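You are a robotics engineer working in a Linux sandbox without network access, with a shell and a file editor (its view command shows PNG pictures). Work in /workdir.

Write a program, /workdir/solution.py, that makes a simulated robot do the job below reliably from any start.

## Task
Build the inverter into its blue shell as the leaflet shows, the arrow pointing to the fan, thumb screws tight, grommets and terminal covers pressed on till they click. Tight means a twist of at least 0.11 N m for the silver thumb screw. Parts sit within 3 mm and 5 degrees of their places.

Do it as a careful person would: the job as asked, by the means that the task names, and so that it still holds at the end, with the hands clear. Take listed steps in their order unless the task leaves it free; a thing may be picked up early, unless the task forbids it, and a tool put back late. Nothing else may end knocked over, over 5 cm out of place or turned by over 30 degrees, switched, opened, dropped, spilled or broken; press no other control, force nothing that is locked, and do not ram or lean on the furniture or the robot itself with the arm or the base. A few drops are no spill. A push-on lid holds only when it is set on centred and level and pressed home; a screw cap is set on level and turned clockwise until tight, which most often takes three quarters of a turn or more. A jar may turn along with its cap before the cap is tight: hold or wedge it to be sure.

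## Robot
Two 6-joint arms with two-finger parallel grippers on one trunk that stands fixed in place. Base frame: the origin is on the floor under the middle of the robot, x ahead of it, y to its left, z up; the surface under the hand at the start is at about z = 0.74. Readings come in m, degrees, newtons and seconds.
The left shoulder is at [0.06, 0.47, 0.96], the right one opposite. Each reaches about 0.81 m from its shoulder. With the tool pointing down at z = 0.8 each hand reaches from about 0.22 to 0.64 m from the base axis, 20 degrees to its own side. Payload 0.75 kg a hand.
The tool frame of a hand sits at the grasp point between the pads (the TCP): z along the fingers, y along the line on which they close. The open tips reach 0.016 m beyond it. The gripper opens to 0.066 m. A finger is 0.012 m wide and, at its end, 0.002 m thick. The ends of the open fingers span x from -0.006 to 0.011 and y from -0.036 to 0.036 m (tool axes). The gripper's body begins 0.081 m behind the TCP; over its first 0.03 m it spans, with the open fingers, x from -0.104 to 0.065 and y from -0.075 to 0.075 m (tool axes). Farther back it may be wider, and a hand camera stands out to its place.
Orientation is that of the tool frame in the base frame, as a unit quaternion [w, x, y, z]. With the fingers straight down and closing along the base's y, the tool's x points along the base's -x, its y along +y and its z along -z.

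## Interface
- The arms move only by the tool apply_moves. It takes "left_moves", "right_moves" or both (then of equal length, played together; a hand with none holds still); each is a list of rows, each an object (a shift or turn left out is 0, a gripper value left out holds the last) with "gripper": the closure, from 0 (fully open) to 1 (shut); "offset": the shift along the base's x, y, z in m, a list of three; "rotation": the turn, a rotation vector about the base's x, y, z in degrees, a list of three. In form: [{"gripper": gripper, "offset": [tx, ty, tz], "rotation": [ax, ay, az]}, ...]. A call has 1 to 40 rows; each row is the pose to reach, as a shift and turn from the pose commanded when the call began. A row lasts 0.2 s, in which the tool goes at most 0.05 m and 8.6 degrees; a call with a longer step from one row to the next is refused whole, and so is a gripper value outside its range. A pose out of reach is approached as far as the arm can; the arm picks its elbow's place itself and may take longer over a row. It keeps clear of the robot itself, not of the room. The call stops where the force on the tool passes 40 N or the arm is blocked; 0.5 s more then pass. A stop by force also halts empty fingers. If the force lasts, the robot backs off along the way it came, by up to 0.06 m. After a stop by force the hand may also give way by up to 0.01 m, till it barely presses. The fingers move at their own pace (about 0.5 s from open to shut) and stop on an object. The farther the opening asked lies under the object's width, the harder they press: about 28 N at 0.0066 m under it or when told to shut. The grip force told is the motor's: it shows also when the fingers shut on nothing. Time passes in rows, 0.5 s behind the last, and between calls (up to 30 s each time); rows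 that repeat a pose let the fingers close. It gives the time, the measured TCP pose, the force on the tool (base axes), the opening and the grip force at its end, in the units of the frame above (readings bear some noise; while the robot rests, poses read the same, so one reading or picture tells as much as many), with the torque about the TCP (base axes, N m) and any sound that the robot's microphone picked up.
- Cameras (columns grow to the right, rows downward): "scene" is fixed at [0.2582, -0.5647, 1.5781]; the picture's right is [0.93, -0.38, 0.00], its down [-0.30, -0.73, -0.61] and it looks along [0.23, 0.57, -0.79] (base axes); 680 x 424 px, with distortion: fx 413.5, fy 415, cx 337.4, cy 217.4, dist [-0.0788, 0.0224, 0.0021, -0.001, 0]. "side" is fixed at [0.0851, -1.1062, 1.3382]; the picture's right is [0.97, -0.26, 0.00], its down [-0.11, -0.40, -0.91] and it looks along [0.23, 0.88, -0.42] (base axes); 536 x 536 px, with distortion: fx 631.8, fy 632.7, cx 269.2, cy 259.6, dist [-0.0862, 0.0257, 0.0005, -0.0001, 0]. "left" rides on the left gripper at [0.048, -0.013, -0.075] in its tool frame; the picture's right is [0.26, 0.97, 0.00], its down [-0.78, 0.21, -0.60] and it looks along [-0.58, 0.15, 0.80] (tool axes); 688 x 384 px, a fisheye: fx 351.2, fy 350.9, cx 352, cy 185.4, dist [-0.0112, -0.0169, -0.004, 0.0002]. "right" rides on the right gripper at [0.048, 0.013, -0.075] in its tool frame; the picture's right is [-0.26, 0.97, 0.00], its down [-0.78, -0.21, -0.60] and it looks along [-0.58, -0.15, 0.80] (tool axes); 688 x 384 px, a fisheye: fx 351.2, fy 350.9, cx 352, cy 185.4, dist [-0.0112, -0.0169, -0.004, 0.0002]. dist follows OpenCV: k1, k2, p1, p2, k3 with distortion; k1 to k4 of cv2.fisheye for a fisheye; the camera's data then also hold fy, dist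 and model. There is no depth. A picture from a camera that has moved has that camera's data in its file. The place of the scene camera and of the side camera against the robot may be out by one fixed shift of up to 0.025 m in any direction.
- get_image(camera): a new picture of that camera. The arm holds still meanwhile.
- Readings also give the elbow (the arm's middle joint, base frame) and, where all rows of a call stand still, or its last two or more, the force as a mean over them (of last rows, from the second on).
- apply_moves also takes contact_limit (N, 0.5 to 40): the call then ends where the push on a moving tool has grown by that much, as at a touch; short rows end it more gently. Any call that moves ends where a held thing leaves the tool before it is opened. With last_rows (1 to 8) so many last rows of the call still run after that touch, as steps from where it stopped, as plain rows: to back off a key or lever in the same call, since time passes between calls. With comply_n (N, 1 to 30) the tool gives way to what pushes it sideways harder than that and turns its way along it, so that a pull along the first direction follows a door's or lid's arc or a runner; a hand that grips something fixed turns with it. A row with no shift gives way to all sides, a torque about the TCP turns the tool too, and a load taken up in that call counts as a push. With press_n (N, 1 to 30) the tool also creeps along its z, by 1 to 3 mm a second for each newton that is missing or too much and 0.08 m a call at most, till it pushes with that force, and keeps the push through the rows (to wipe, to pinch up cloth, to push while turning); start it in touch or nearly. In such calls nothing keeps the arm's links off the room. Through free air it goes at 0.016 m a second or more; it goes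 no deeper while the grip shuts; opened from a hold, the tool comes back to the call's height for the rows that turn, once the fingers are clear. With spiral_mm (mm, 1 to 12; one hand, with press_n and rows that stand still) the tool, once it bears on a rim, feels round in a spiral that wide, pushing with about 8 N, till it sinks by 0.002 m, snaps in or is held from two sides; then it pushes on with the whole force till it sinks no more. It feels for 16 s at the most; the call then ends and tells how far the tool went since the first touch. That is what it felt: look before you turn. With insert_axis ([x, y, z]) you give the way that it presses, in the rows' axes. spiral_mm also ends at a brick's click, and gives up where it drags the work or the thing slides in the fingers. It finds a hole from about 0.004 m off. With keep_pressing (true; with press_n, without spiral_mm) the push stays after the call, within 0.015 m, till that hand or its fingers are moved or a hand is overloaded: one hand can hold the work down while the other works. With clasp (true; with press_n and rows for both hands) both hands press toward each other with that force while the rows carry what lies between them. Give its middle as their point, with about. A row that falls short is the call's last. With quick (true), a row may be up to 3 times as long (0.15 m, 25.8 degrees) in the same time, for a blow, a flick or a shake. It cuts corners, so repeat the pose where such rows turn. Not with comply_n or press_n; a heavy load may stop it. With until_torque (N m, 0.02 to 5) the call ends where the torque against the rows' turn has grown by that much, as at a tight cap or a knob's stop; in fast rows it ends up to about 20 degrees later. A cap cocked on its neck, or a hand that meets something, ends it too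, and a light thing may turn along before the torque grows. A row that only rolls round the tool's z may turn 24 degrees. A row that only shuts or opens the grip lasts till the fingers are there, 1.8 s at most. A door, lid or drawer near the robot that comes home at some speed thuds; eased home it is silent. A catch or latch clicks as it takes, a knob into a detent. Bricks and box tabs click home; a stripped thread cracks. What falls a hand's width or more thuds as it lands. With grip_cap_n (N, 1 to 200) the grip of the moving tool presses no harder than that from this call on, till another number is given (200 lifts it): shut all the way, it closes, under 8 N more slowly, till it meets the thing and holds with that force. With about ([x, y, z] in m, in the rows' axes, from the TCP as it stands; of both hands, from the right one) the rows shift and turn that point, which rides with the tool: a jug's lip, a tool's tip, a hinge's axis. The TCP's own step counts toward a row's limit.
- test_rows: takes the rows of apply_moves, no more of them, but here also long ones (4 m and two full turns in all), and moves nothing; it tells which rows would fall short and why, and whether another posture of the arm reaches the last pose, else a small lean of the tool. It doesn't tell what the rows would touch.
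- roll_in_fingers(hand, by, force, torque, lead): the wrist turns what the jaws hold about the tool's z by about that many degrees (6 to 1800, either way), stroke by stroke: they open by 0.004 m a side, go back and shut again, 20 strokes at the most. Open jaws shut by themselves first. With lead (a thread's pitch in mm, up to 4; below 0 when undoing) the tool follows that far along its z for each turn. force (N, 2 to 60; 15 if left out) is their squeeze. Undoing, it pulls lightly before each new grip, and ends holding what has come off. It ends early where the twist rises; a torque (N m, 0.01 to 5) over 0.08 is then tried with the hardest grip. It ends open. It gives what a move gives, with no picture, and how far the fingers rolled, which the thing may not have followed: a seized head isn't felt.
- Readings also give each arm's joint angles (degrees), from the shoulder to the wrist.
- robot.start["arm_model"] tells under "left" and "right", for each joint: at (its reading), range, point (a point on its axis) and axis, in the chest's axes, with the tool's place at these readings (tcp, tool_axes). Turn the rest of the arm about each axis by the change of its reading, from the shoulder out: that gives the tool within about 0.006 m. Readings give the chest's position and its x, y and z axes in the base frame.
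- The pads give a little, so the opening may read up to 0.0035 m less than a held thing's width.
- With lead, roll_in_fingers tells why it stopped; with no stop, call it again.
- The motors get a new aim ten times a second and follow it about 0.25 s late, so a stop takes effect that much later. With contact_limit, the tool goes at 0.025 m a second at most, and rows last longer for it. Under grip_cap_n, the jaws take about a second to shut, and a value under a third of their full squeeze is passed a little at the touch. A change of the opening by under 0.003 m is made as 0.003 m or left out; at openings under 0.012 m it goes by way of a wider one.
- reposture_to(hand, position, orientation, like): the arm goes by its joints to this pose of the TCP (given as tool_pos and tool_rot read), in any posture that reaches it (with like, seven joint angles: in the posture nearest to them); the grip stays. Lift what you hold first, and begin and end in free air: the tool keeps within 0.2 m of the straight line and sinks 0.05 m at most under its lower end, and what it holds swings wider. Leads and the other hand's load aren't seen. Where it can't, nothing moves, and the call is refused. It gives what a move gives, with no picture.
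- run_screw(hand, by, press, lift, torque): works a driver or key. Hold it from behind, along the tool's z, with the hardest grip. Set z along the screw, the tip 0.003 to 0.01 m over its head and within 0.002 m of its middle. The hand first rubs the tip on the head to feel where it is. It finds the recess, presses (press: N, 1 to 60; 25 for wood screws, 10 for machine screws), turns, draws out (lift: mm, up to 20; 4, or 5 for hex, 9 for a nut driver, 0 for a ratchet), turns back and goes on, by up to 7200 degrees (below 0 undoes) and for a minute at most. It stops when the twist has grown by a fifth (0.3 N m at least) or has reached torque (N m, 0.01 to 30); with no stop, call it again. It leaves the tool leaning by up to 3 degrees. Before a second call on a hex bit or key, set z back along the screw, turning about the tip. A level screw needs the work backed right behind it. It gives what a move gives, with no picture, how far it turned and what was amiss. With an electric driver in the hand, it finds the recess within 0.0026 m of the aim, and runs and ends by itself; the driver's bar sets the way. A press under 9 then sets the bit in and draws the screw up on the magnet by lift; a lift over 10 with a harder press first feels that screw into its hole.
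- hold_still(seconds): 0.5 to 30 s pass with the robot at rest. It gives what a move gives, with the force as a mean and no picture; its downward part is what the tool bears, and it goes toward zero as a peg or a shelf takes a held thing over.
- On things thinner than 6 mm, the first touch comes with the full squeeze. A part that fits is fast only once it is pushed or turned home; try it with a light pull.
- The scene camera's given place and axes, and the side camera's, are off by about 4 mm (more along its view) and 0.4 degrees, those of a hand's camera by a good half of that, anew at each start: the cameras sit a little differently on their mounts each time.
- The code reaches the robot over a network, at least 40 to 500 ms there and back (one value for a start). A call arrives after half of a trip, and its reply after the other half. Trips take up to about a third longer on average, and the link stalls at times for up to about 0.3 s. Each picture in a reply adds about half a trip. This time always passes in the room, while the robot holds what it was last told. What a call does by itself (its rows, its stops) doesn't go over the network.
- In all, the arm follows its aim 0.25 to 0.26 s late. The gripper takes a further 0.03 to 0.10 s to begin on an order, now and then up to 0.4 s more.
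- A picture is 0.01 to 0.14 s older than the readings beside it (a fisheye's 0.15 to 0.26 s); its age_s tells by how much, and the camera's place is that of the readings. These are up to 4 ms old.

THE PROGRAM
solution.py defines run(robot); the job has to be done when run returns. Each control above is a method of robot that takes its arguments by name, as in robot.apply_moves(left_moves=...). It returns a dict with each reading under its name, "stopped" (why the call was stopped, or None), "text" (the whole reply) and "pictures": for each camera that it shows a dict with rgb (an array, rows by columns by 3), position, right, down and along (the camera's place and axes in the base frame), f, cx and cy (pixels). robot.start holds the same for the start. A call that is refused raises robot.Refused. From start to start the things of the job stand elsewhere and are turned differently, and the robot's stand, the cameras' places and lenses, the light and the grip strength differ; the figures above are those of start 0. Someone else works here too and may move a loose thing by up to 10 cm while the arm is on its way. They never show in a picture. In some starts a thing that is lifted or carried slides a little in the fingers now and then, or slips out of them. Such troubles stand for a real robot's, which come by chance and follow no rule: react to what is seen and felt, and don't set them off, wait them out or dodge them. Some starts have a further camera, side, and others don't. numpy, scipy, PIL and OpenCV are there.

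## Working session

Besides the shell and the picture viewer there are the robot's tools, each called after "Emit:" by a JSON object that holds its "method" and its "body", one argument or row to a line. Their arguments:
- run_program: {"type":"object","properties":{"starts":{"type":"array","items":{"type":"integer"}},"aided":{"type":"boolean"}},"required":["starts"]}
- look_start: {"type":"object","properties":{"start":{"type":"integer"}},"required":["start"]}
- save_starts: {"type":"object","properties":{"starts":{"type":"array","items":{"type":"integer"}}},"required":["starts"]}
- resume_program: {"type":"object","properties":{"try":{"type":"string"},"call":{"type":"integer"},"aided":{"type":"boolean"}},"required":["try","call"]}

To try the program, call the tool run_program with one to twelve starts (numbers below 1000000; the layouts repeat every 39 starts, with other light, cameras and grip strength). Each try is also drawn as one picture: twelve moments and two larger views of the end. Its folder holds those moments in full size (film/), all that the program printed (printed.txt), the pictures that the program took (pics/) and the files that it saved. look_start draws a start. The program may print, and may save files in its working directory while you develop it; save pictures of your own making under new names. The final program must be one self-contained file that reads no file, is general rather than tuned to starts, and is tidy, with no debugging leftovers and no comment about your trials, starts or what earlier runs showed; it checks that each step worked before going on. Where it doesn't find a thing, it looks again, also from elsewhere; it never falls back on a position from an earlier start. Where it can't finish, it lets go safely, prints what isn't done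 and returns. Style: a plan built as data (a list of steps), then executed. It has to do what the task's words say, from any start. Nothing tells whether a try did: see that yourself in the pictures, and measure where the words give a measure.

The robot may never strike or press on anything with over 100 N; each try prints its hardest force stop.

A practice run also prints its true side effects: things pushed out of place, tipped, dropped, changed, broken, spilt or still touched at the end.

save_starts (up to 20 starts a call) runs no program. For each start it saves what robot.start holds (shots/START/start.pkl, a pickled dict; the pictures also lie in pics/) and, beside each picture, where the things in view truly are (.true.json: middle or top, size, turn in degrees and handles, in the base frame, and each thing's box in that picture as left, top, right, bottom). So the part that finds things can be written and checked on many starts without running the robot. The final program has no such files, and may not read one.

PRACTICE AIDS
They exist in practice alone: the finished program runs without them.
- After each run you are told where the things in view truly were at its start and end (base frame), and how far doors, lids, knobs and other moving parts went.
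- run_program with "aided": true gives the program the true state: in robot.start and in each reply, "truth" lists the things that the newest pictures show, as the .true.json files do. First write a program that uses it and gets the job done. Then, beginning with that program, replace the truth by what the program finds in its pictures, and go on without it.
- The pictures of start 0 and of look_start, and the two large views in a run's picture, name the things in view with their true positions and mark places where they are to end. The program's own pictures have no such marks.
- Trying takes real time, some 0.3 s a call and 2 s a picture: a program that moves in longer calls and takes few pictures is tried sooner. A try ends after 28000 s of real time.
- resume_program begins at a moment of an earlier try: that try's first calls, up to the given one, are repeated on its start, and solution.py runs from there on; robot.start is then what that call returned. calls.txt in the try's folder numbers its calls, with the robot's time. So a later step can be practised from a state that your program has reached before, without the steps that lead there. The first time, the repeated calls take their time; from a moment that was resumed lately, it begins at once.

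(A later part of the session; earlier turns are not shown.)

```bash
cd /workdir && cat src/h_arm.py src/i_cell.py
```

```text
# ---------------------------------------------------------------- driving an arm

STIFFNESS = np.array([2.4, 4.6, 4.0, 0.7, 2.3, 0.15])  # N m for each degree
JUMP = np.array([0.18, 0.2, 0.3, 0.25, 0.45, 0.35])  # degrees by which each joint slips as it breaks free
CHANCE = np.random.default_rng(0)


class Arm:
    """One arm. `q` is where its joints are read, `aim` where they were told to go, `tool` where the fingers truly are."""

    def __init__(self, robot, side, belief):
        self.robot, self.side, self.chain = robot, side, Chain(side)
        self.joints = Joints(belief, self.chain, np.delete(robot.start[side + "_joint angles"], 2))
        self.tool = Frame(belief, self.joints, np.eye(4), doubt(0.8, 0.3))
        self.clicked = self.busy = False
        self.read(robot.start)
        mount = inv(self.chain.forward(self.q)) @ View(robot.start["pictures"][side]).T
        self.camera = Frame(belief, self.tool, mount, doubt([2.5, 2.5, 4.0], 0.25))
        self.aim, self.aim_known = self.q.copy(), False
        self.bias, self.drag = np.zeros(6), np.zeros(6)
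        self.load = self.leg = self.partner = self.view = None
        self.greys, self.spoilt, self.clockwise = [], [], self.chain.sense * np.eye(6)[5]

    @property
    def q(self):
        return self.joints.q

    def read(self, reply):
        self.reply = reply
        self.clicked |= any(line.startswith("heard") and ("snap" in line or "click" in line) for line in reply["text"].splitlines())
        self.gap = reply[self.side + "_finger_gap"] / MM
        self.force, self.moment = (np.array(reply[self.side + key]) for key in ("_contact_force", "_moment"))
        w, x, y, z = reply[self.side + "_tool_rot"]
        self.note(pose(reply[self.side + "_tool_pos"], Rotation.from_quat([x, y, z, w]).as_matrix()),
                  np.delete(reply[self.side + "_joint angles"], 2))

    def note(self, T, q):
        """Take in the tool's pose as read. What the offsets leave unexplained fades as the posture changes."""
        for _ in range(2):
            J = self.chain.jacobian(q) / np.array([1e-4] * 3 + [1e-3] * 3)[:, None]
            now = self.chain.forward(q)
            miss = np.r_[(T - now)[:3, 3] / 1e-4, now[:3, :3] @ twist(inv(now) @ T)[3:] / 1e-3]
            q = q + np.linalg.solve(J.T @ J + np.eye(6) / 0.1 ** 2, J.T @ miss)
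        moved = norm((q - self.q) * (1, 1, 1, 0.5, 0.5, 0.3))
        kept = np.exp(-moved / 40)
        self.tool.T = untwist(kept * twist(self.tool.T))
        self.tool.loosen((1 - kept ** 2) * doubt(0.9, 0.35) + min(1.0, moved) * doubt(0.12, 0.05), kept)
        self.joints.q = q

    def joints_for_all(self, poses):
        """The readings at which the fingers truly have each of these poses; NaN where they cannot."""
        return self.chain.inverse(poses @ inv(self.tool.T)) - self.joints.offset

    def joints_for(self, T):
        q = self.joints_for_all(T)
        return None if np.isnan(q[0]) else q

    def reach(self, T):
        q = self.joints_for(T)
        if q is None:
            raise Trouble("a place is out of the %s arm's reach" % self.side)
        return q

    def pose_at(self, q):
        return self.chain.forward(q + self.joints.offset) @ self.tool.T

    # ---- moving

    def lead(self, q, strain):
        """The aim that holds joints at q against weight, with a share of each one's friction (-1 to 1) taken up."""
        sag, friction = lag(self.chain, q)
        return q - sag - self.bias + (friction + self.drag) * strain

    def aims_for(self, path):
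        """The aims that take the joints along a path, and leave them at its end with no strain."""
        aims, q, strain = [], self.q, np.zeros(6)
        for goal in path:
            strain, q = np.clip(strain + (goal - q) / 0.1, -1, 1), goal
            aims.append(self.lead(goal, strain))
        return aims + [aims[-1], self.lead(q, 0)]

    def rows_for(self, aims):
        first, rows = self.chain.forward(self.aim), []
        for T in map(self.chain.forward, aims):
            rows.append({"offset": (T - first)[:3, 3].tolist(), "rotation": np.degrees(twist(T @ inv(first))[3:]).tolist()})
        return rows

    def play(self, aims, gap=None, **options):
        """Send joint aims as rows, splitting those that are too long."""
        steps = []
        for a, b in zip([self.aim] + list(aims), aims):
            metres, degrees = gap_between(self.chain.forward(a), self.chain.forward(b))
            rolling = self.aim_known and not (a - b)[:5].any()
            rows = abs(a - b)[5] / 22.0 if rolling else max(metres / 0.046, degrees / 8.0)
            steps += list(np.linspace(a, b, 2 + int(rows))[1:])
        while steps:
            now, steps = steps[:40], steps[40:]
            rows = self.rows_for(now)
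            if gap is not None:
                rows = [dict(row, gripper=float(np.clip(1 - gap / FINGER_TRAVEL, 0, 1))) for row in rows]
            self.read(self.robot.apply_moves(**{self.side + "_moves": rows}, **options))
            self.aim = np.array(now[-1])
            hitch = self.reply["stopped"] or "hand out of reach" in self.reply["text"] and "kept back by the robot's own limits"
            if hitch:
                for arm in (self, self.partner):
                    arm.read(self.reply)
                    arm.lose_aim()
                if self.load and "left the tool" in hitch:
                    self.drop()
                raise Stopped("the %s hand was %s" % (self.side, hitch))

    def lose_aim(self):
        """The robot has set the aim by itself; it can only be guessed until the next absolute order."""
        self.aim, self.aim_known = self.lead(self.q, 0), False

    def relax(self):
        """Stay here, and press on nothing."""
        self.play([self.lead(self.q, 0)] * 2)

    def unload(self):
        self.load, self.busy, self.bias, self.drag = None, False, np.zeros(6), np.zeros(6)

    def drop(self):
        """Give the load up for lost."""
        self.load.lose()
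        self.unload()
        self.grip(self.leg.grasp.opening)

    @property
    def touches(self):
        """Whether something bears the hand up. Of the force's parts, only the vertical one is told well enough."""
        return self.force[2] > 7

    def steer(self, path, gap=None, free=True):
        """Take the joints along a path. In free air, what they fall short by is allowed for from then on."""
        start = self.q
        self.play(self.aims_for(path), gap)
        miss, late = self.q - path[-1], path[-1] - ([start] + list(path))[len(path) // 2]
        if free and np.abs(miss).max() > 4:
            self.aim_known, self.bias = False, np.zeros(6)
            raise Stopped("the %s hand has not got where it was sent" % self.side)
        if free and not self.touches:
            sure = (np.abs(late) > 0.3) & (late * (path[-1] - start) > 0)
            self.bias += np.where(sure, np.where(np.abs(miss) > 0.4, 0.8, 0.35) * miss, 0)

    def line(self, goal, pace=0.025):
        """Joints along the straight line to a pose, slowing towards its end."""
        start = self.tool.pose
        metres, degrees = gap_between(start, goal)
        whole = left = max(metres, degrees * 4 * MM, 0.1 * MM)
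        path = []
        while left > 0:
            left = max(0.0, left - np.clip(0.45 * left, 0.8 * MM, pace))
            path.append(self.reach(blend(start, goal, 1 - left / whole)))
        return path

    def glide(self, goal, gap=None, pace=0.025, free=True):
        self.steer(self.line(goal, pace), gap, free)

    def draw_back(self, distance):
        self.glide(self.tool.pose @ shift(z=-distance), pace=0.012, free=False)

    def leverage(self, spot):
        """The twist of a frame on the tool for each degree of each joint, and the joint that best moves it along its z."""
        J = adjoint(inv(self.tool.T @ spot)) @ self.joints.slope()[:, self.joints.slot]
        return J, max((0, 1, 2, 4), key=lambda j: abs(unit(J[:3, j])[2]))

    def nudge(self, step):
        """Move joints by a little, and learn from how far they got."""
        goal, way = self.q + step, np.sign(step)
        count = int(np.clip(np.abs(step).max() / 0.25, 1, 5))
        self.play([self.lead(q, way) for q in np.linspace(self.q, goal, count + 1)[1:]] + [self.lead(goal, way), self.lead(goal, 0)])
        miss = np.clip(self.q - goal, -1, 1) * np.abs(way) * (not self.touches)
        self.bias += 0.35 * miss
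        self.drag = np.clip(self.drag - 0.25 * miss * way, -0.15, 0.8)

    def settle(self, goal, spot, slack, short=0.0, tries=10):
        """Bring a frame on the tool to `short` above its goal, on the arc by which `advance` goes there.

        `slack` is the miss that will do, in mm and degrees. Joints slip by jumps, so this takes some tries.
        Returns the miss that is left, in units of the slack.
        """
        scale = np.r_[np.array(slack[:3]) * MM, np.radians(slack[3:])]
        for k in range(tries + 1):
            J, joint = self.leverage(spot)
            slide = np.eye(6) - np.outer(J[:, joint] / J[2, joint] * (1, 1, 0, 1, 1, 1), np.eye(6)[2]) * (short > 0)
            miss = (slide @ twist(inv(self.tool.pose @ spot) @ goal) + (0, 0, short, 0, 0, 0)) / scale
            if np.abs(miss).max() < 1 + 0.1 * k or k == tries or self.touches:
                return np.abs(miss).max()
            J = slide @ J / scale[:, None]
            moving = CHANCE.random((3000, 6)) < 0.5
            A = J * moving[:, None]
            steps = np.linalg.solve(A.transpose(0, 2, 1) @ A + 0.3 * np.eye(6), (miss @ A)[..., None])[..., 0]
            steps += moving * CHANCE.normal(size=steps.shape) * JUMP * CHANCE.random((len(steps), 1))
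            steps[np.abs(steps) < 0.7 * JUMP] = 0
            cost = ((miss - steps @ J.T) ** 2).sum(axis=1) + (steps != 0) @ (0.2 * JUMP * np.linalg.norm(J, axis=0)) ** 2
            self.nudge(steps[np.argmin(cost + 0.3 * (steps ** 2).sum(axis=1) + 1e3 * ~steps.any(axis=1))])

    def advance(self, spot, distance):
        """Move a frame on the tool down its z by one joint alone, which keeps it truest."""
        J, joint = self.leverage(spot)
        self.play(self.aims_for(np.linspace(self.q, self.q - np.eye(6)[joint] * distance / J[2, joint], 4)[1:]))

    def swing_to(self, q):
        """Go to joints through free air by an absolute order, after which the aim is known."""
        aim = self.lead(q, np.clip((q - self.q) / 0.5, -1, 1))
        T = self.chain.forward(aim)
        x, y, z, w = Rotation.from_matrix(T[:3, :3]).as_quat()
        self.read(self.robot.reposture_to(hand=self.side, position=T[:3, 3].tolist(), orientation=[w, x, y, z],
                                          like=np.insert(aim, 2, 0).tolist()))
        self.aim, self.aim_known = aim, True

    def grip(self, gap, **options):
        """Open or shut the fingers to a gap in mm."""
        self.play([self.aim] * 2, gap, **options)

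    def yielding(self, force, point):
        """By how many degrees the aims must lead the joints for a force (base axes) at a point of the tool (tool axes)."""
        J = np.degrees(self.chain.jacobian(self.q + self.joints.offset))
        return J.T @ np.r_[force, np.cross(self.tool.pose[:3, :3] @ point, force)] / STIFFNESS

    def tremor(self, spot, reach, rows):
        """Changes of the aims that shake a frame on the tool by `reach`, and end in a rest.

        Only the pitch is stiff enough to keep a part sliding; meanwhile the rolls sweep it sideways.
        """
        lever, beats = np.linalg.norm(self.leverage(spot)[0][:3], axis=0), 2 * np.pi * (np.arange(rows) + 0.5)
        waves = np.c_[np.zeros((rows, 3)), np.sin(beats / rows) * (min(reach / lever[3], 1.5) + 0.3),
                      np.sign(np.sin(beats / 4)) * (reach / lever[4] + 0.5), np.sin(beats / 8)]
        return np.pad(waves, ((1, 2), (0, 0)))

    def rub(self, goal, spot, force, reach):
        """Press a frame on the tool down its z and rub it about, so that it slips in where it has caught."""
        q, down = self.reach(goal), -(goal @ spot)[:3, 2]
        strain = np.clip((self.reach(pose(0.01 * down) @ goal) - q) / 0.4, -1, 1) * (1, 1, 1, 0, 0, 0)
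        self.play(self.lead(q, strain) + self.yielding(force * down, spot[:3, 3]) + self.tremor(spot, reach, 16))

    # ---- seeing

    def take(self, picture):
        """A picture of this hand's camera, placed as well as is known, with the fingers masked."""
        view = self.view = View(picture, self.greys)
        view.arm, view.reply, view.q, view.fingers = self, self.reply, self.q, fingers(round(self.gap * 2) / 2)
        view.frame, view.T = self.camera, self.camera.pose
        width, height = view.size
        rays = view.rays(np.stack(np.meshgrid(np.arange(1, width, 3), np.arange(1, height, 3)), -1))
        own = self.camera.T
        hidden = (view.fingers.cast(own[:3, 3], rays @ own[:3, :3].T)[1] >= 0) | (rays[:, 2] < 0.5)
        hidden = cv2.resize(hidden.reshape((height + 1) // 3, -1).astype(np.uint8), (width, height), interpolation=cv2.INTER_NEAREST)
        view.clear = 1 - cv2.dilate(hidden, np.ones((5, 5), np.uint8))
        return view

    def picture(self):
        return self.robot.get_image(camera=self.side)["pictures"][self.side]

    def sight_fingers(self, picture):
        """Find how the camera sits on the hand from the open fingers in its picture. Tells whether they were seen."""
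        view = View(picture)
        view.frame = self.camera
        return measure(view, self.tool, fingers(round(self.gap * 2) / 2), floor=doubt(0.1, 0.1), least=0.3)[1]


# ---------------------------------------------------------------- the robot at its bench

EASY = np.array([30, 10, 80, 0, 80, 0])
PARKED = np.array([8, -14, 121, 0, 73, 0])
JOINT_SPARE = np.array([5, 4.5, 10, 15, 6, 12])
SLIP = carried(pose(PINCH), doubt([2.5, 0.3, 2.5], [1, 8, 1]))  # how a held part may slide, in the tool frame
GAZES = np.array([turn(Z, b) @ turn(Y, 180 - s) @ turn(Z, r) for s in (8, 20, 32, 44) for b in range(0, 360, 20) for r in range(0, 360, 20)])


def hand(gap):
    return [(fingers(round(gap)), np.eye(4)), (HAND_BODY, np.eye(4))]


def room(pieces, T, scenery, far=0.01):
    """How far the pieces (shapes and their poses in a frame at T) keep from the scenery, up to `far`."""
    for (shape, own), (other, there) in itertools.product(pieces, scenery):
        if far > -0.01:
            far = min(far, separation(shape, T @ own, other, there, max(far, 0.0)))
    return far


def headroom(pieces, T):
    """How far the pieces keep above the bench."""
    return min(apply(T @ own, shape.corners)[:, 2].min() for shape, own in pieces) - TABLE


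def effort(arm, T):
    """How much harder than at ease it is for an arm to work at each of many tool poses; infinite where it cannot.

    Poses like those at which its work has lately been `spoilt` count as harder.
    """
    q = arm.joints_for_all(T)
    _, shoulder, elbow, twisted, pitch, roll = np.moveaxis(q, -1, 0)
    inside = ((q > JOINT_RANGE[0] + JOINT_SPARE) & (q < JOINT_RANGE[1] - JOINT_SPARE)).all(axis=-1)
    over = np.maximum(0, [(shoulder - 56) / 8, (58 - elbow) / 15, (elbow - 145) / 15, (35 - pitch) / 18, (pitch - 105) / 12,
                          (abs(twisted) - 45) / 45, (abs(roll) - 130) / 25])
    motor = T[..., :3, :] @ (-0.11, 0, -0.116, 1)
    on_deck = (motor[..., 0] < 0.22) & (motor[..., 2] < 0.885)
    failed = sum(1.5 * np.exp(-(((T - S)[..., :2, 1:] / (0.2, 0.2, 0.02)) ** 2).sum(axis=(-1, -2))) for S in arm.spoilt)
    return np.where(inside & (T[..., 2, 2] < -0.35) & ~on_deck, (over ** 2).sum(axis=0) + failed, np.inf)


def spaced(arm, stops):
    """Joints in steps of one row along straight runs between the stops, easing off at both ends."""
    stops = np.array(stops)
    fine = np.vstack([np.linspace(a, b, 8, endpoint=False) for a, b in zip(stops, stops[1:])] + [stops[-1]])
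    poses = [arm.chain.forward(q) for q in fine]
    rows = np.cumsum([0] + [max(np.divide(gap_between(a, b), (0.035, 7.0))) + 1e-6 for a, b in zip(poses, poses[1:])])
    marks = np.linspace(0, rows[-1], int(rows[-1]) + 2)[1:]
    marks = np.r_[marks[0] / 3, marks[:-1], marks[-1] - marks[0] * np.array([0.45, 0.15, 0])]
    return list(np.array([np.interp(marks, rows, column) for column in fine.T]).T)


class Cell:
    """The arms, the things, and the ways of the hands between them."""

    def __init__(self, robot):
        self.robot, self.belief, self.things = robot, Belief(), []
        self.bench = Frame(self.belief, None, np.eye(4), doubt(0, 0))
        self.arms = [Arm(robot, side, self.belief) for side in ("left", "right")]
        self.arms[0].partner, self.arms[1].partner = self.arms[::-1]
        self.bounds, self.attempt = [], None

    def add(self, kind):
        self.things.append(Thing(self.belief, kind))
        return self.things[-1]

    def all(self, kind):
        return [t for t in self.things if t.kind is kind]

    def one(self, kind):
        return self.all(kind)[0]

    def riders(self, thing):
        """A thing and all that is built into it."""
        return [thing] + [r for t in self.things if t.parent is thing for r in self.riders(t)]

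    def scenery(self, without=()):
        """The shapes and poses of all that a hand may run into."""
        return [(t.shape, t.pose) for t in self.things if t not in without and t.pose[2, 3] > 0] + self.bounds[1:] + [(DECK, np.eye(4))]

    # ---- looking

    def observe(self, arm, *doubted, only=None):
        """Take a picture and measure the things near the hand in it. The load and the `doubted` may have shifted."""
        view = arm.take(arm.picture())
        self.measure_in(view, only or self.things, doubted)
        return view

    def measure_in(self, view, things, doubted=()):
        eye, load = view.frame.pose[:3, 3], view.arm.load
        view.fits, view.missed = {}, {}
        for thing in sorted(things, key=lambda t: (t is not load, t not in doubted, -t.shape.radius)):
            ray, size = thing.middle - eye, thing.shape.radius
            if thing.watched and norm(ray) < 0.3 + size and angle_between(ray, view.T[:3, 2]) < 60 + np.degrees(size / norm(ray)):
                jolt = carried(inv(thing.T), SLIP) if thing is load else thing.play() if thing in doubted or thing.kind is LOWER else None
                least = thing.kind.least + (0.15 if jolt is None and thing.kind.small else 0)
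                screens = self.screening(thing, eye)
                aspects = [(thing.shape, screens, least)]
                if thing.kind.face and angle_between(-ray, thing.pose[:3, 2]) < 50:
                    whole = thing is not load and (thing.kind is not SCREW or thing.rest is not None and thing.rest.lying)
                    aspects = [(thing.kind.face, screens + [(view.fingers, view.arm.tool.pose)], 0.5)] + aspects * whole
                for aspect in aspects:
                    fit, believed = measure(view, thing, *aspect, jolt=jolt)
                    if believed:
                        break
                (view.fits if believed else view.missed)[thing] = fit

    def screening(self, thing, eye):
        """The things that may stand between the eye and this one."""
        ray, screens = thing.middle - eye, []
        for other in self.things:
            to = other.middle - eye
            aside = norm(to - ray * np.clip(to @ ray / (ray @ ray), 0, 1))
            if other is not thing and other.watched and aside < other.shape.radius + thing.shape.radius:
                screens.append((other.shape, other.pose))
        return screens

    def look_at(self, target, distance, *doubted, unlike=None, arms=None):
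        """Observe a point from the easiest free place; with `unlike`, from another side than in that picture."""
        options = []
        for arm in arms or self.arms:
            eyes = pose(target) @ GAZES @ shift(z=-distance)
            T = eyes @ turn(X, -10) @ inv(arm.camera.T)
            q = arm.joints_for_all(T)
            cost = effort(arm, T) + (np.arccos(-GAZES[:, 2, 2]) / 0.44) ** 2 + (((q - arm.q) / (200, 200, 200, 90, 200, 200)) ** 2).sum(axis=1)
            cost += arm.busy * 1e3 + (self.bounds == []) * 1e3 * np.maximum(0, T[:, 0, 3] - 0.57)
            if unlike is not None:
                cost += 4 * np.maximum(0, 1 - np.linalg.norm(eyes[:, :3, 3] - unlike.T[:3, 3], axis=1) / (0.7 * distance))
            options += [(cost[k], arm, T[k]) for k in np.argsort(cost)[:150] if cost[k] < 100]
        safe = 0.07 if any(thing.lost and thing.shape.high[2] > 0.04 for thing in self.things) else 0.035
        for _, arm, T in sorted(options, key=lambda option: option[0]):
            if headroom(hand(FINGER_TRAVEL), T) > safe and room(hand(FINGER_TRAVEL), T, self.scenery(), 0.02) > 0.015:
                self.travel(arm, T, None if arm.load else FINGER_TRAVEL)
                return self.observe(arm, *doubted)
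        raise Blind("there is no place to look from")

    # ---- moving

    def route(self, arm, goal, gap):
        """Joints by which the hand and its load get to a goal through free air."""
        other = arm.partner
        scenery = self.scenery(self.riders(arm.load) if arm.load else ()) + [(shape, other.tool.pose) for shape, _ in hand(other.gap)]
        pieces = hand(max(gap, arm.gap)) + ([(arm.load.shape, arm.load.T)] if arm.load else [])

        def room_at(q):
            T = arm.pose_at(q)
            return room(pieces, T, scenery, min(0.02, headroom(pieces, T)))

        def raised(q, height):
            T = arm.pose_at(q)
            inward = unit((arm.chain.shoulder - T[:3, 3]) * (1, 1, 0))
            tries = (arm.joints_for(pose(height * (Z + k * inward)) @ T) for k in (0, 0.4, 0.8, -0.6))
            return next((r for r in tries if r is not None and room_at(r) > min(0.012, room_at(q))), q)

        start, best = arm.q, (-1.0, None)
        ends = room_at(start), room_at(goal)
        tops = [arm.pose_at(q)[2, 3] for q in (start, goal)]
        for level, via in [(z, []) for z in (0, 0.83, 0.86, 0.89, 0.93, 0.98)] + [(z, [EASY]) for z in (0.9, 1.0)]:
            stops = [raised(q, level - z) if level > z + 0.01 else q for q, z in zip((start, goal), tops)]
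            between = [np.r_[(start + goal)[0] / 2, q[1:3] - 15, q[3:5], (start + goal)[5] / 2] for q in via]
            path = spaced(arm, [start, stops[0]] + between + [stops[1], goal])
            worst = 1.0
            for k, q in enumerate(path[:-1]):
                need = min(0.015, ends[0] + 0.002 * k, ends[1] + 0.002 * (len(path) - 2 - k)) - MM
                worst = min(worst, room_at(q) - need)
                if worst < best[0]:
                    break
            if worst >= 0:
                return path
            best = max(best, (worst, path), key=lambda pair: pair[0])
        if best[0] < -0.008:
            raise Trouble("the %s hand has no free way" % arm.side)
        return best[1]

    def travel(self, arm, T, gap=None):
        """Take a hand to a pose, round all that is known to be in the way."""
        goal = arm.reach(T)
        if not arm.partner.busy:
            self.park(arm.partner)
        self.go(arm, goal, gap)

    def go(self, arm, goal, gap=None):
        if not arm.aim_known:
            arm.swing_to(arm.q)
        arm.steer(self.route(arm, goal, gap or arm.gap), gap)

    def park(self, arm):
        if np.abs(arm.q - PARKED)[:5].max() > 5:
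            self.go(arm, np.r_[PARKED[:5], arm.q[5] / 2])
```

```bash
cd /workdir && cat dry.py dr.sh && cat exp/hook.py && cat /tmp/t5.py
```

```text
from lay import *
import copy
rng=np.random.default_rng(0)
def make(s):
    class R: start=start_of(s)
    cell=Cell(R); L,(dx,dy)=layout(s)
    for k,T in L:
        t=cell.add(k); rest=k.rests[0]
        if k is SCREW: T=T@turn(Z,90) if abs(T[2,0])>.5 else T
        if k is GROMMET and s==17 and T[2,3]<.752: T=flat(T[0,3],T[1,3],30)@k.rests[1].T; rest=k.rests[1]
        t.lie(T,rest,1,1)
    cell.bounds=[(Shape([box(*sd,(-1,0),'any') for sd in (((0,(.235+dx)*1e3),(-900,900)),((0,1000),(-900,(dy-.49)*1e3)),((0,1000),((dy+.53)*1e3,900)))],20.),shift(z=TABLE)),(leaflet(),flat(.70+dx,dy,0))]
    while min(Floor(cell.bounds[1:]).clearance(t.shape,t.pose[None])[0] for t in cell.things)<.02: cell.bounds[1]=(cell.bounds[1][0],shift(x=.01)@cell.bounds[1][1])
    f=Floor(cell.scenery()+cell.bounds); r=np.random.default_rng(s)
    P=np.array([flat(.42+dx+.08*a,-.1+dy+.08*b)@RED_COVER.rests[0].T for a,b in r.normal(size=(200,2))]); T=P[np.flatnonzero(f.clearance(RED_COVER.shape,P)>.015)[0]]
    cell.add(RED_COVER).lie(T,RED_COVER.rests[0],1,1)
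    return cell
LOG=[]; PICS=[]
def snap(cell,txt): PICS.append(draw([(t.shape,t.pose) for t in cell.things]+cell.bounds[1:],txt,280))
def eff(leg,T): return float(reach_costs(CELL,[leg.grasp],T[None])[0,CELL.arms.index(leg.arm),0])
def shift_part(cell,leg):
    LOG.append(f"[{leg.thing.name.split()[-1][:3]}{leg.arm.side[0].upper()}{'' if leg.grasp.width else '*'}>{'strip' if leg.site.host is not cell.bench else '%.2f,%.2f'%tuple(leg.place[:2,3])}{'/%.0f'%heading(leg.place[:3,0]) if leg.thing.kind is LOWER else ''} {eff(leg,leg.pick):.1f},{eff(leg,leg.place):.1f}]")
    leg.thing.lie(leg.place,leg.site.rest,1,1)
    if leg.thing.kind is LOWER: snap(cell,'lift')
def slide(cell,move):
    leg=move.leg
    LOG.append(f"<drag{leg.arm.side[0].upper()} {leg.place[0,3]:.2f},{leg.place[1,3]:.2f}/{heading(leg.place[:3,0]):.0f} {eff(leg,leg.pick):.1f},{eff(leg,leg.place):.1f}>"); leg.thing.lie(leg.place,leg.site.rest,1,1); snap(cell,'drag')
def pick(cell,leg): pass
import dev; dev.shift_part,dev.slide,dev.pick=shift_part,slide,pick
def dry(s):
    global CELL
    t0=time.time(); CELL=cell=make(s); LOG.clear(); PICS.clear(); snap(cell,str(s)); st=Stances(cell); steps=list(PLAN); worst=0
    try:
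        while steps:
            step=steps[0]
            stand_case(cell,st,steps)
            try: leg=fetch(cell,step)
            except NoWay:
                LOG.append('NOWAY'); st.barred.append((step,cell.one(LOWER).pose))
                if len(st.barred)>4: raise
                continue
            T=leg.site.host.pose@leg.place
            a,b=eff(leg,leg.pick),eff(leg,T); worst=max(worst,a,b)
            LOG.append(f"{step.kind.name[:3] if not step.kind is SCREW else 'scr'}{leg.arm.side[0].upper()}{slant(leg.grasp) or ''}"+(f":{a:.1f},{b:.1f}" if max(a,b)>1 else ''))
            th=leg.thing; th.put(leg.site.host,leg.place,doubt(1,1)); th.rest=None
            th.seat=leg.site.seat
            if not free_seats(cell,step): steps.pop(0)
    except Trouble as e:
        LOG.append('TROUBLE '+str(e)); snap(cell,str(e)); cv2.imwrite(f'v/fail{s}.png',PICS[-1])
        parts=loose(cell,step.kind); case=cell.one(LOWER); r=Relay(cell,parts,[Site(case.pose@q,np.inf,case,step.entry,None) for q in free_seats(cell,step)],step.slants)
        c0=np.minimum.reduceat(r.cost.min(axis=2),r.first); [r.vet(a,b) for a,b in np.argwhere(np.isfinite(r.cost).any(axis=1))]; c1=np.minimum.reduceat(r.cost.min(axis=2),r.first)
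        LOG.append('\n   '+' | '.join(f'{x.T[0,3]:.3f},{x.T[1,3]:.3f} ax{heading(x.T[:3,2]):.0f} {a.round(1)}{b.round(1)}' for x,a,b in zip(r.sites,c0,c1))+f' held {Relay(cell,parts,resting_sites(cell,parts)).holds(True).min(axis=1)}')
    import resource; print(s,resource.getrusage(0).ru_maxrss//1024,f'N={len(st.poses)} {time.time()-t0:.0f}s worst={worst:.1f}',' '.join(LOG),flush=True)
    snap(cell,'end'); P=PICS[:11]+PICS[11:][-1:]; P+=[P[0]*0]*(-len(P)%4); cv2.imwrite(f'v/dry{s}.png',np.vstack([np.hstack(P[i:i+4]) for i in range(0,len(P),4)]))
if __name__=='__main__':
    for s in sys.argv[1:]: dry(int(s))
#!/bin/bash
# dr.sh starts...
cd /workdir; echo "$@" | tr ' ' '\n' | xargs -P2 -n3 python dry.py > v/a.txt 2>&1
sed -E 's/ [0-9]\.[0-9],[0-9]\.[0-9]([]>])/\1/g; s/\[scr.>strip\] scr/S/g; s/>0\.[0-9]+,-?0\.[0-9]+//g; s/N=[0-9]+ //; s/there is no way to bring//' v/a.txt | cut -c1-330
import pickle,time as _time,traceback,glob,sys
np.set_printoptions(linewidth=200,precision=1,suppress=True)
SIX=np.array([1e3,1e3,1e3,57.3,57.3,57.3])
NOTE=['']; COUNT=[0]; LOG=open('log.txt','w'); CALLS={'n':0,'t':0,'truth':[]}; KEEP=True; CELL=[None]
def say(*a): print(*a,file=LOG); LOG.flush()
def note(*a): NOTE[0]=' '.join(str(x) for x in a); say(f'== t={CALLS["t"]:.0f} c={CALLS["n"]} cpu={_time.process_time():.0f}',NOTE[0])
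def short(t): return {'lower shell':'low','upper shell':'up','circuit board':'board','thermal pad':'pad','fan end':'fan','outlet end':'out','grommet':'gro','thumb screw':'scr','red cover':'red','black cover':'blk'}.get(t.name,t.name)+(str(CELL[0].all(t.kind).index(t)) if t.kind.count>1 else '')
def true_near(t):
    key=t.name.split()[-1] if t.kind in(BOARD,PAD,SCREW,RED_COVER,BLACK_COVER) else t.name.split()[0]
    c=[x for x in CALLS['truth'] if key in x['name']]
    if not c: return ''
    x=min(c,key=lambda x:norm(np.array(x['centre'])-t.middle)); return f"true{(np.array(x['centre'])*1e3).round()} y{x['yaw']} t{x['tilt']}"
def true_off(t):
    key=t.name.split()[-1] if t.kind in(BOARD,PAD,SCREW,RED_COVER,BLACK_COVER) else t.name.split()[0]
    c=[x for x in CALLS['truth'] if key in x['name']]; L=[x for x in CALLS['truth'] if 'lower' in x['name']]
    if not c or not L or t.seat is None: return true_near(t)
    x=min(c,key=lambda x:norm(np.array(x['centre'])-t.middle)); L=L[0]
    d=apply(turn(Z,-L['yaw']),np.subtract(x['centre'],L['centre']))+LOWER.shape.middle-apply(t.seat,t.shape.middle)
    return f"TRUEOFF{d*1e3} y{(x['yaw']-L['yaw']+45)%90-45:.0f} t{x['tilt']}"
def where(t): return f'{short(t)}{(t.middle*1e3).round()} y{heading(t.pose[:3,0]):.0f} t{angle_between(t.pose[:3,2],Z):.0f}' if not t.lost else short(t)+' lost'
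class Spy:
    def __init__(s,robot): s.r=robot; s.start=robot.start; s.Refused=robot.Refused
    def __getattr__(s,name):
        def call(**k):
            try: r=getattr(s.r,name)(**k)
            except s.Refused as e: say('   !! REFUSED',name,e); CALLS['n']+=1; raise
            CALLS['n']+=1; CALLS['t']=r.get('time',CALLS['t'])
            if CALLS['t']>LIMIT: raise SystemError('time limit')
            if name=='get_image': CALLS['truth']=r.get('truth',[])
            extra=[l for l in r['text'].split('\n') if l and not l.startswith(('time','left_','right_','left joints','right joints','chest','stops so far','truth'))]
            if extra and name!='get_image': say('   !!',r.get('time'),' | '.join(extra)[:300])
            return r
        return call
def _overlay(view,items,scale=1.5):
    im=cv2.resize((255*(view.rgb[:,:,::-1]/255.)**.75).astype(np.uint8),None,fx=scale,fy=scale,interpolation=cv2.INTER_CUBIC)
    for shape,T,col in items:
        Tc=inv(view.T)@T; P=apply(Tc,shape.samples[shape.outline(inv(Tc)[:3,3]),:3]); uv=((view.pixels(P[P[:,2]>.01])+.5)*scale).astype(int)
        uv=uv[(uv>=0).all(1)&(uv<im.shape[1::-1]).all(1)]; im[uv[:,1],uv[:,0]]=col
    return im
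def around(owner,name):
    def deco(f):
        old=getattr(owner,name) if owner else globals()[name]
        new=lambda *a,**k: f(old,*a,**k)
        setattr(owner,name,new) if owner else globals().__setitem__(name,new)
    return deco
@around(Cell,'observe')
def _(old,self,arm,*a,**k):
    before={t:t.pose for t in self.things}; tool=arm.tool.pose
    v=old(self,arm,*a,**k); COUNT[0]+=1; v.n=COUNT[0]
    def mv(t): return norm((apply(inv(arm.tool.pose)@t.pose,t.shape.middle)-apply(inv(tool)@before[t],t.shape.middle)))*1e3
    say(f' o{COUNT[0]} {arm.side[0]} '+' '.join(f'{short(t)}:{f.cover:.2f}/{mv(t):.1f}' for t,f in v.fits.items())+' | '+' '.join(f'{short(t)}:{f.cover:.2f}({f.seen})' for t,f in v.missed.items() if f.seen>12))
    pickle.dump(dict(T=v.T,M=arm.camera.T,gap=arm.gap,side=arm.side,things=[(t.name,t.pose) for t in self.things],fits=[self.things.index(t) for t in v.fits],missed=[self.things.index(t) for t in v.missed],note=NOTE[0],time=CALLS['t'],tool=arm.tool.pose,load=arm.load and self.things.index(arm.load),pic=CALLS['pic'],greys=arm.greys,truth=CALLS['truth'],bounds=[([o.corners*1e3 for o in sh.solids],T) for sh,T in self.bounds]),open(f'o{COUNT[0]:03d}.pkl','wb'))
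    return v
@around(Arm,'take')
def _(old,self,picture): CALLS['pic']=dict(picture,rgb=cv2.imencode('.png',picture['rgb'],[16,1])[1]); return old(self,picture)
N=[0]; NUD=open('nudges.txt','w'); STE=open('steers.txt','w')
@around(Arm,'settle')
def _(old,self,goal,spot,*a,**k):
    N[0]=0; r=old(self,goal,spot,*a,**k); say(f' s n={N[0]} left={r:.2f}',-twist(inv(self.tool.pose@spot)@goal)*SIX); return r
@around(Arm,'nudge')
def _(old,self,step):
    q=self.q; old(self,step); N[0]+=1; NUD.write(' '.join(f'{x:.3f}' for x in np.r_[N[0],step,self.q-q,self.bias,self.drag])+'\n'); NUD.flush()
@around(Arm,'steer')
def _(old,self,path,gap=None,free=True):
    q=self.q; b=self.bias.copy(); d=self.drag.copy(); old(self,path,gap,free); late=path[-1]-([q]+list(path))[len(path)//2]
    if free: STE.write(self.side+' '+(short(self.load) if self.load else '-')+' '+' '.join(f'{x:.3f}' for x in np.r_[path[-1],late,self.q-path[-1],b,d])+'\n'); STE.flush()
def _trouble(self,*a):
    Exception.__init__(self,*a); say('   TROUBLE',a,'@',' < '.join(f.name for f in traceback.extract_stack()[-2:-14:-1] if f.name not in('_','<lambda>')))
Trouble.__init__=_trouble
@around(None,'search')
def _(old,views,kind,*a):
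    r=old(views,kind,*a); say('  search',kind.name,' '.join(f'{m.score:.2f}/{m.gain*1e6:.0f}@{m.T[0,3]:.3f},{m.T[1,3]:.3f}' for m in r)); return r
@around(None,'inspect')
def _(old,cell,thing,kind,spot,level):
    note('inspect',thing.name,spot*1e3,level); old(cell,thing,kind,spot,level); say('  ->',where(thing),true_near(thing))
@around(None,'oriented')
def _(old,views,kind,T):
    say('  match',kind.name,round(sys._getframe(2).f_locals['found'].score,2)); return old(views,kind,T)
@around(Cell,'measure_in')
def _(old,self,view,things,*a):
    old(self,view,things,*a)
    if sys._getframe(2).f_code.co_name=='inspect': say('  fit',[round(f.cover,2) for f in view.fits.values()],[round(f.cover,2) for f in view.missed.values()])
@around(None,'close_in')
def _(old,cell,leg):
    a=leg.arm; note('take',where(leg.thing),a.side,'tilt',slant(leg.grasp),'w',leg.grasp.width,'q',a.joints_for(leg.pick@leg.grasp.T)); old(cell,leg)
    say('  shut',f'{a.gap:.1f}',twist(inv(leg.thing.pose@leg.grasp.T@TIPS)@a.tool.pose@TIPS)*SIX,where(leg.thing),true_near(leg.thing))
@around(None,'pick')
def _(old,cell,leg):
    old(cell,leg); say('  inhand',f'{leg.arm.gap:.1f}',twist(leg.grasp.T@leg.thing.T)*SIX)
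@around(Berth,'approach')
def _(old,self):
    note('bring',short(self.thing),'to','seat' if self.site.seat is not None else 'bench' if self.host is self.cell.bench else 'strip',(self.host.pose@self.place)[:3,3]*1e3,'q',self.arm.joints_for(self.goal(0))); old(self)
def _state(b,tag): say(f'  {tag}',b.off*SIX,'F',b.arm.force,f'gap {b.arm.gap:.1f}')
@around(Berth,'aim')
def _(old,self):
    p=self.place; old(self); t=self.thing
    say('  aim',twist(inv(p)@self.place)[:2]*1e3,'inhand',twist(self.arm.leg.grasp.T@t.T)*SIX,where(t),true_near(t))
@around(Berth,'enter')
def _(old,self,h): old(self,h); _state(self,f'entered {h}')
@around(Berth,'sink')
def _(old,self,h): r=old(self,h); _state(self,f'sunk {r}'); return r
@around(None,'press')
def _(old,b,home,point,most,*a):
    arm=b.arm; play=arm.play; row=[]
    def spy(*a,**k):
        try: play(*a,**k)
        finally: row.append(f'{arm.force@b.axis:.0f}/{norm(arm.force):.0f}:{1e3*b.axis@(apply(arm.tool.pose,point)-apply(home,point)):.1f}')
    arm.play=spy
    try: return old(b,home,point,most,*a)
    finally: del arm.play; say('  press',most,' '.join(row),b.clicked)
@around(None,'poke')
def _(old,b): note('poke',short(b.thing)); old(b)
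@around(Berth,'seen')
def _(old,self):
    r=old(self); say('  result',short(self.thing),r,self.off*SIX,true_off(self.thing)); return r
@around(None,'wind')
def _(old,arm,angle,*a):
    r=old(arm,angle,*a); say(f'  wind {angle:.0f}',' '.join(f'{x:.3f}' for x in r),f'gap {arm.gap:.1f} F',arm.force); return r
@around(None,'bears_twist')
def _(old,arm): r=old(arm); say('  bears',r); return r
@around(None,'put_back')
def _(old,cell,arm): note('put back',short(arm.load),twist(arm.leg.grasp.T@arm.load.T)*SIX); old(cell,arm)
@around(None,'take_head')
def _(old,b,angle): r=old(b,angle); say('  head',b.off[:3]*1e3,true_off(b.thing)); return r
@around(Berth,'rub')
def _(old,self,*a): h=self.off[2]*1e3; old(self,*a); _state(self,f'rub {a[0]} from {h:.1f}')
@around(None,'slide')
def _(old,cell,move):
    note('slide to',move.leg.place[:2,3],round(heading(move.leg.place[:3,0])),len(move.sweep)); old(cell,move); say('  slid',where(move.leg.thing),true_near(move.leg.thing))
@around(None,'seek')
def _(old,cell,thing): note('seek',short(thing)); r=old(cell,thing); say('  sought',where(thing),true_near(thing)); return r
# ---- checkpoints
def _names():
    K=[k for k in globals().values() if isinstance(k,Kind)]; return {k.name:k for k in K},[s for st in PLAN for s in st.seats]
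def checkpoint(cell):
    K,seats=_names(); F=cell.belief.frames
    if any(a.load for a in cell.arms): return
    d=dict(P=cell.belief.P,bounds=[([o.corners*1e3 for o in sh.solids],T,sh.spacing*1e3) for sh,T in cell.bounds],count=COUNT[0],skip=MINE,n=CALLS['n'],time=CALLS['t'],
      frames=[(f.T,F.index(f.parent) if f.parent else None) for f in F],
      things=[(t.name,next((i for i,r in enumerate(t.kind.rests) if r is t.rest),None),next((i for i,s in enumerate(seats) if s is t.seat),None),t.watched,t.haunts) for t in cell.things],
      arms=[(a.joints.offset,a.q,a.aim,a.aim_known,a.bias,a.drag,a.greys) for a in cell.arms])
    pickle.dump(d,open(f'ck{CALLS["n"]:04d}.pkl','wb')); say('CHECKPOINT',CALLS['n'],CALLS['t'])
def restore(cell,d):
    K,seats=_names()
    for name,r,s,w,ls in d['things']:
        t=cell.add(K[name]); t.rest=None if r is None else t.kind.rests[r]; t.seat=None if s is None else seats[s]; t.watched=w; t.haunts=ls
    F=cell.belief.frames
    for f,(T,p) in zip(F,d['frames']): f.T=T; f.parent=None if p is None else F[p]
    for a,x in zip(cell.arms,d['arms']): a.joints.offset,a.joints.q,a.aim,a.aim_known,a.bias,a.drag,a.greys=x
    up=cell.one(UPPER)
    if up.seat is not None: up.T=up.seat@shift(x=twist(inv(up.seat)@up.T)[0]); up.watched=False; cell.one(LOWER).shape=joined([cell.one(LOWER),up])
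    cell.belief.P=d['P']; cell.bounds=[(Shape([Solid(o,'any') for o in sh],sp),T) for sh,T,sp in d['bounds']]; COUNT[0]=d['count']; CALLS['n']=d['n']
@around(None,'stand_case')
def _(old,cell,*a): checkpoint(cell); note('plan'); old(cell,*a)
@around(None,'fetch')
def _(old,cell,step): checkpoint(cell); return old(cell,step)
RESUME=[None]
@around(None,'calibrate')
def _(old,cell):
    CELL[0]=cell
    if not RESUME[0]: old(cell)
@around(None,'survey')
def _(old,cell):
    if RESUME[0]: return restore(cell,RESUME[0])
    old(cell); note('surveyed',' '.join(where(t) for t in cell.things))
SKIP=eval(open('/workdir/exp/skip.txt').read())
@around(None,'carry_out')
def _(old,cell,stances,steps):
    name=steps[0].kind.name
    if name in MINE: return
    if name+'/2' in MINE: steps[0].seats=steps[0].seats[1:3]; steps[0].__dict__.pop('fitting',None)
    TROUBLES[0]=0
    try: old(cell,stances,steps)
    except (Trouble,Enough,cell.robot.Refused) as e: print('FAILED',name,e); say('FAILED',name,e); TROUBLES[0]=-9; clear_away(cell)
    say('STEP',name,f'{CALLS["t"]:.0f}')
class Enough(Exception): pass
TROUBLES=[0]
@around(None,'clear_away')
def _(old,cell):
    TROUBLES[0]+=1
    if TROUBLES[0]>5 and sys._getframe(2).f_code.co_name=='carry_out': raise Enough('enough')
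    old(cell)
_print=print
def print(*a,**k):
    if k or not str(a[0]).startswith(('Done','Trying')): _print(*a,**k)
MINE=[]; LIMIT=4600
@around(None,'run')
def _(old,robot):
    if robot.start['time']>0:
        for f in sorted(glob.glob('/workdir/runs/*/ck*.pkl'))[::-1]:
            d=pickle.load(open(f,'rb'))
            if all(np.abs(np.delete(robot.start[s+'_joint angles'],2)-x[1]).max()<.6 for s,x in zip(('left','right'),d['arms'])) and abs(d['time']-robot.start['time'])<3: RESUME[0]=d; say('resumed',f); break
        else: print('no checkpoint',robot.start['time']); return
        robot.start['pictures']=pickle.load(open('/workdir/shots/0/start.pkl','rb'))['pictures']
    else:
        for s,names in SKIP.items():
            if norm(np.subtract(pickle.load(open(f'/workdir/shots/{s}/start.pkl','rb'))['left_tool_pos'],robot.start['left_tool_pos']))<1e-3: MINE.extend(names)
    if RESUME[0]: MINE.extend(RESUME[0].get('skip',[]))
    try:
        old(Spy(robot)); CALLS['truth']=robot.get_image(camera='scene').get('truth',[])
        for t in CELL[0].things:
            if t.seat is not None: say('FINAL',short(t),true_off(t))
    except Exception: say(traceback.format_exc()); print(traceback.format_exc()[-300:])
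    import resource; note('end rss',resource.getrusage(0).ru_maxrss//1024)
@around(None,'find_bore')
def _(old,view,hole,expected):
    r=old(view,hole,expected); e=apply(inv(hole),view.T[:3,3]); say('  bore',r[:2]*1e3,'expected',apply(inv(hole),expected)[:2]*1e3,f'a{angle_between(e,Z):.0f} d{norm(e)*1e3:.0f}'); return r
@around(Berth,'touch_down')
def _(old,self):
    T=self.thing.T; old(self); say('  touch',twist(inv(T)@self.thing.T)[:3]*1e3,where(self.thing),true_near(self.thing))
from dev import *
class C: pass
def cell_of(v):
    c=Cell.__new__(Cell); c.belief=Belief(); c.things=[]; c.bounds=v.bounds
    for n,T in v.things:
        t=c.add(KINDS[n])
        if T[2,3]>0: t.lie(T,t.kind.rests[0],1,1)
    up,low=c.one(UPPER),c.one(LOWER)
    if norm((up.pose-low.pose)[:2,3])<.01:
        low.shape=joined([low,up])
        for k in (UPPER,BOARD,PAD,LINER): c.one(k).watched=False
    return c
for run,n,kind,p in [('035_start1',140,SCREW,(414,-67)),('035_start12',251,SCREW,(371,-130)),('035_start12',310,SCREW,(383,-131)),('035_start2',191,SCREW,(437,63)),('035_start3',127,PAD,(412,71)),('035_start6',107,SCREW,(376,-16)),('035_start6',342,SCREW,(306,212)),('037_start2',235,SCREW,(436,52))]:
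    V=[ob(run,n),ob(run,n+1)]; c=cell_of(V[0]); below=[(t.shape,t.pose) for t in supports(c,kind)]; k=replace(kind,rests=kind.rests[:1]) if kind is SCREW else kind
    for m in (1,2):
        r=search(V[:m],k,np.r_[p,740]*MM,.13,known(c,kind,True),1,below)
        print(run,n,m,p,' '.join(f'{x.score:.2f}@{(x.T[:3,3]*1e3).round().astype(int).tolist()}' for x in r[:4]))
```

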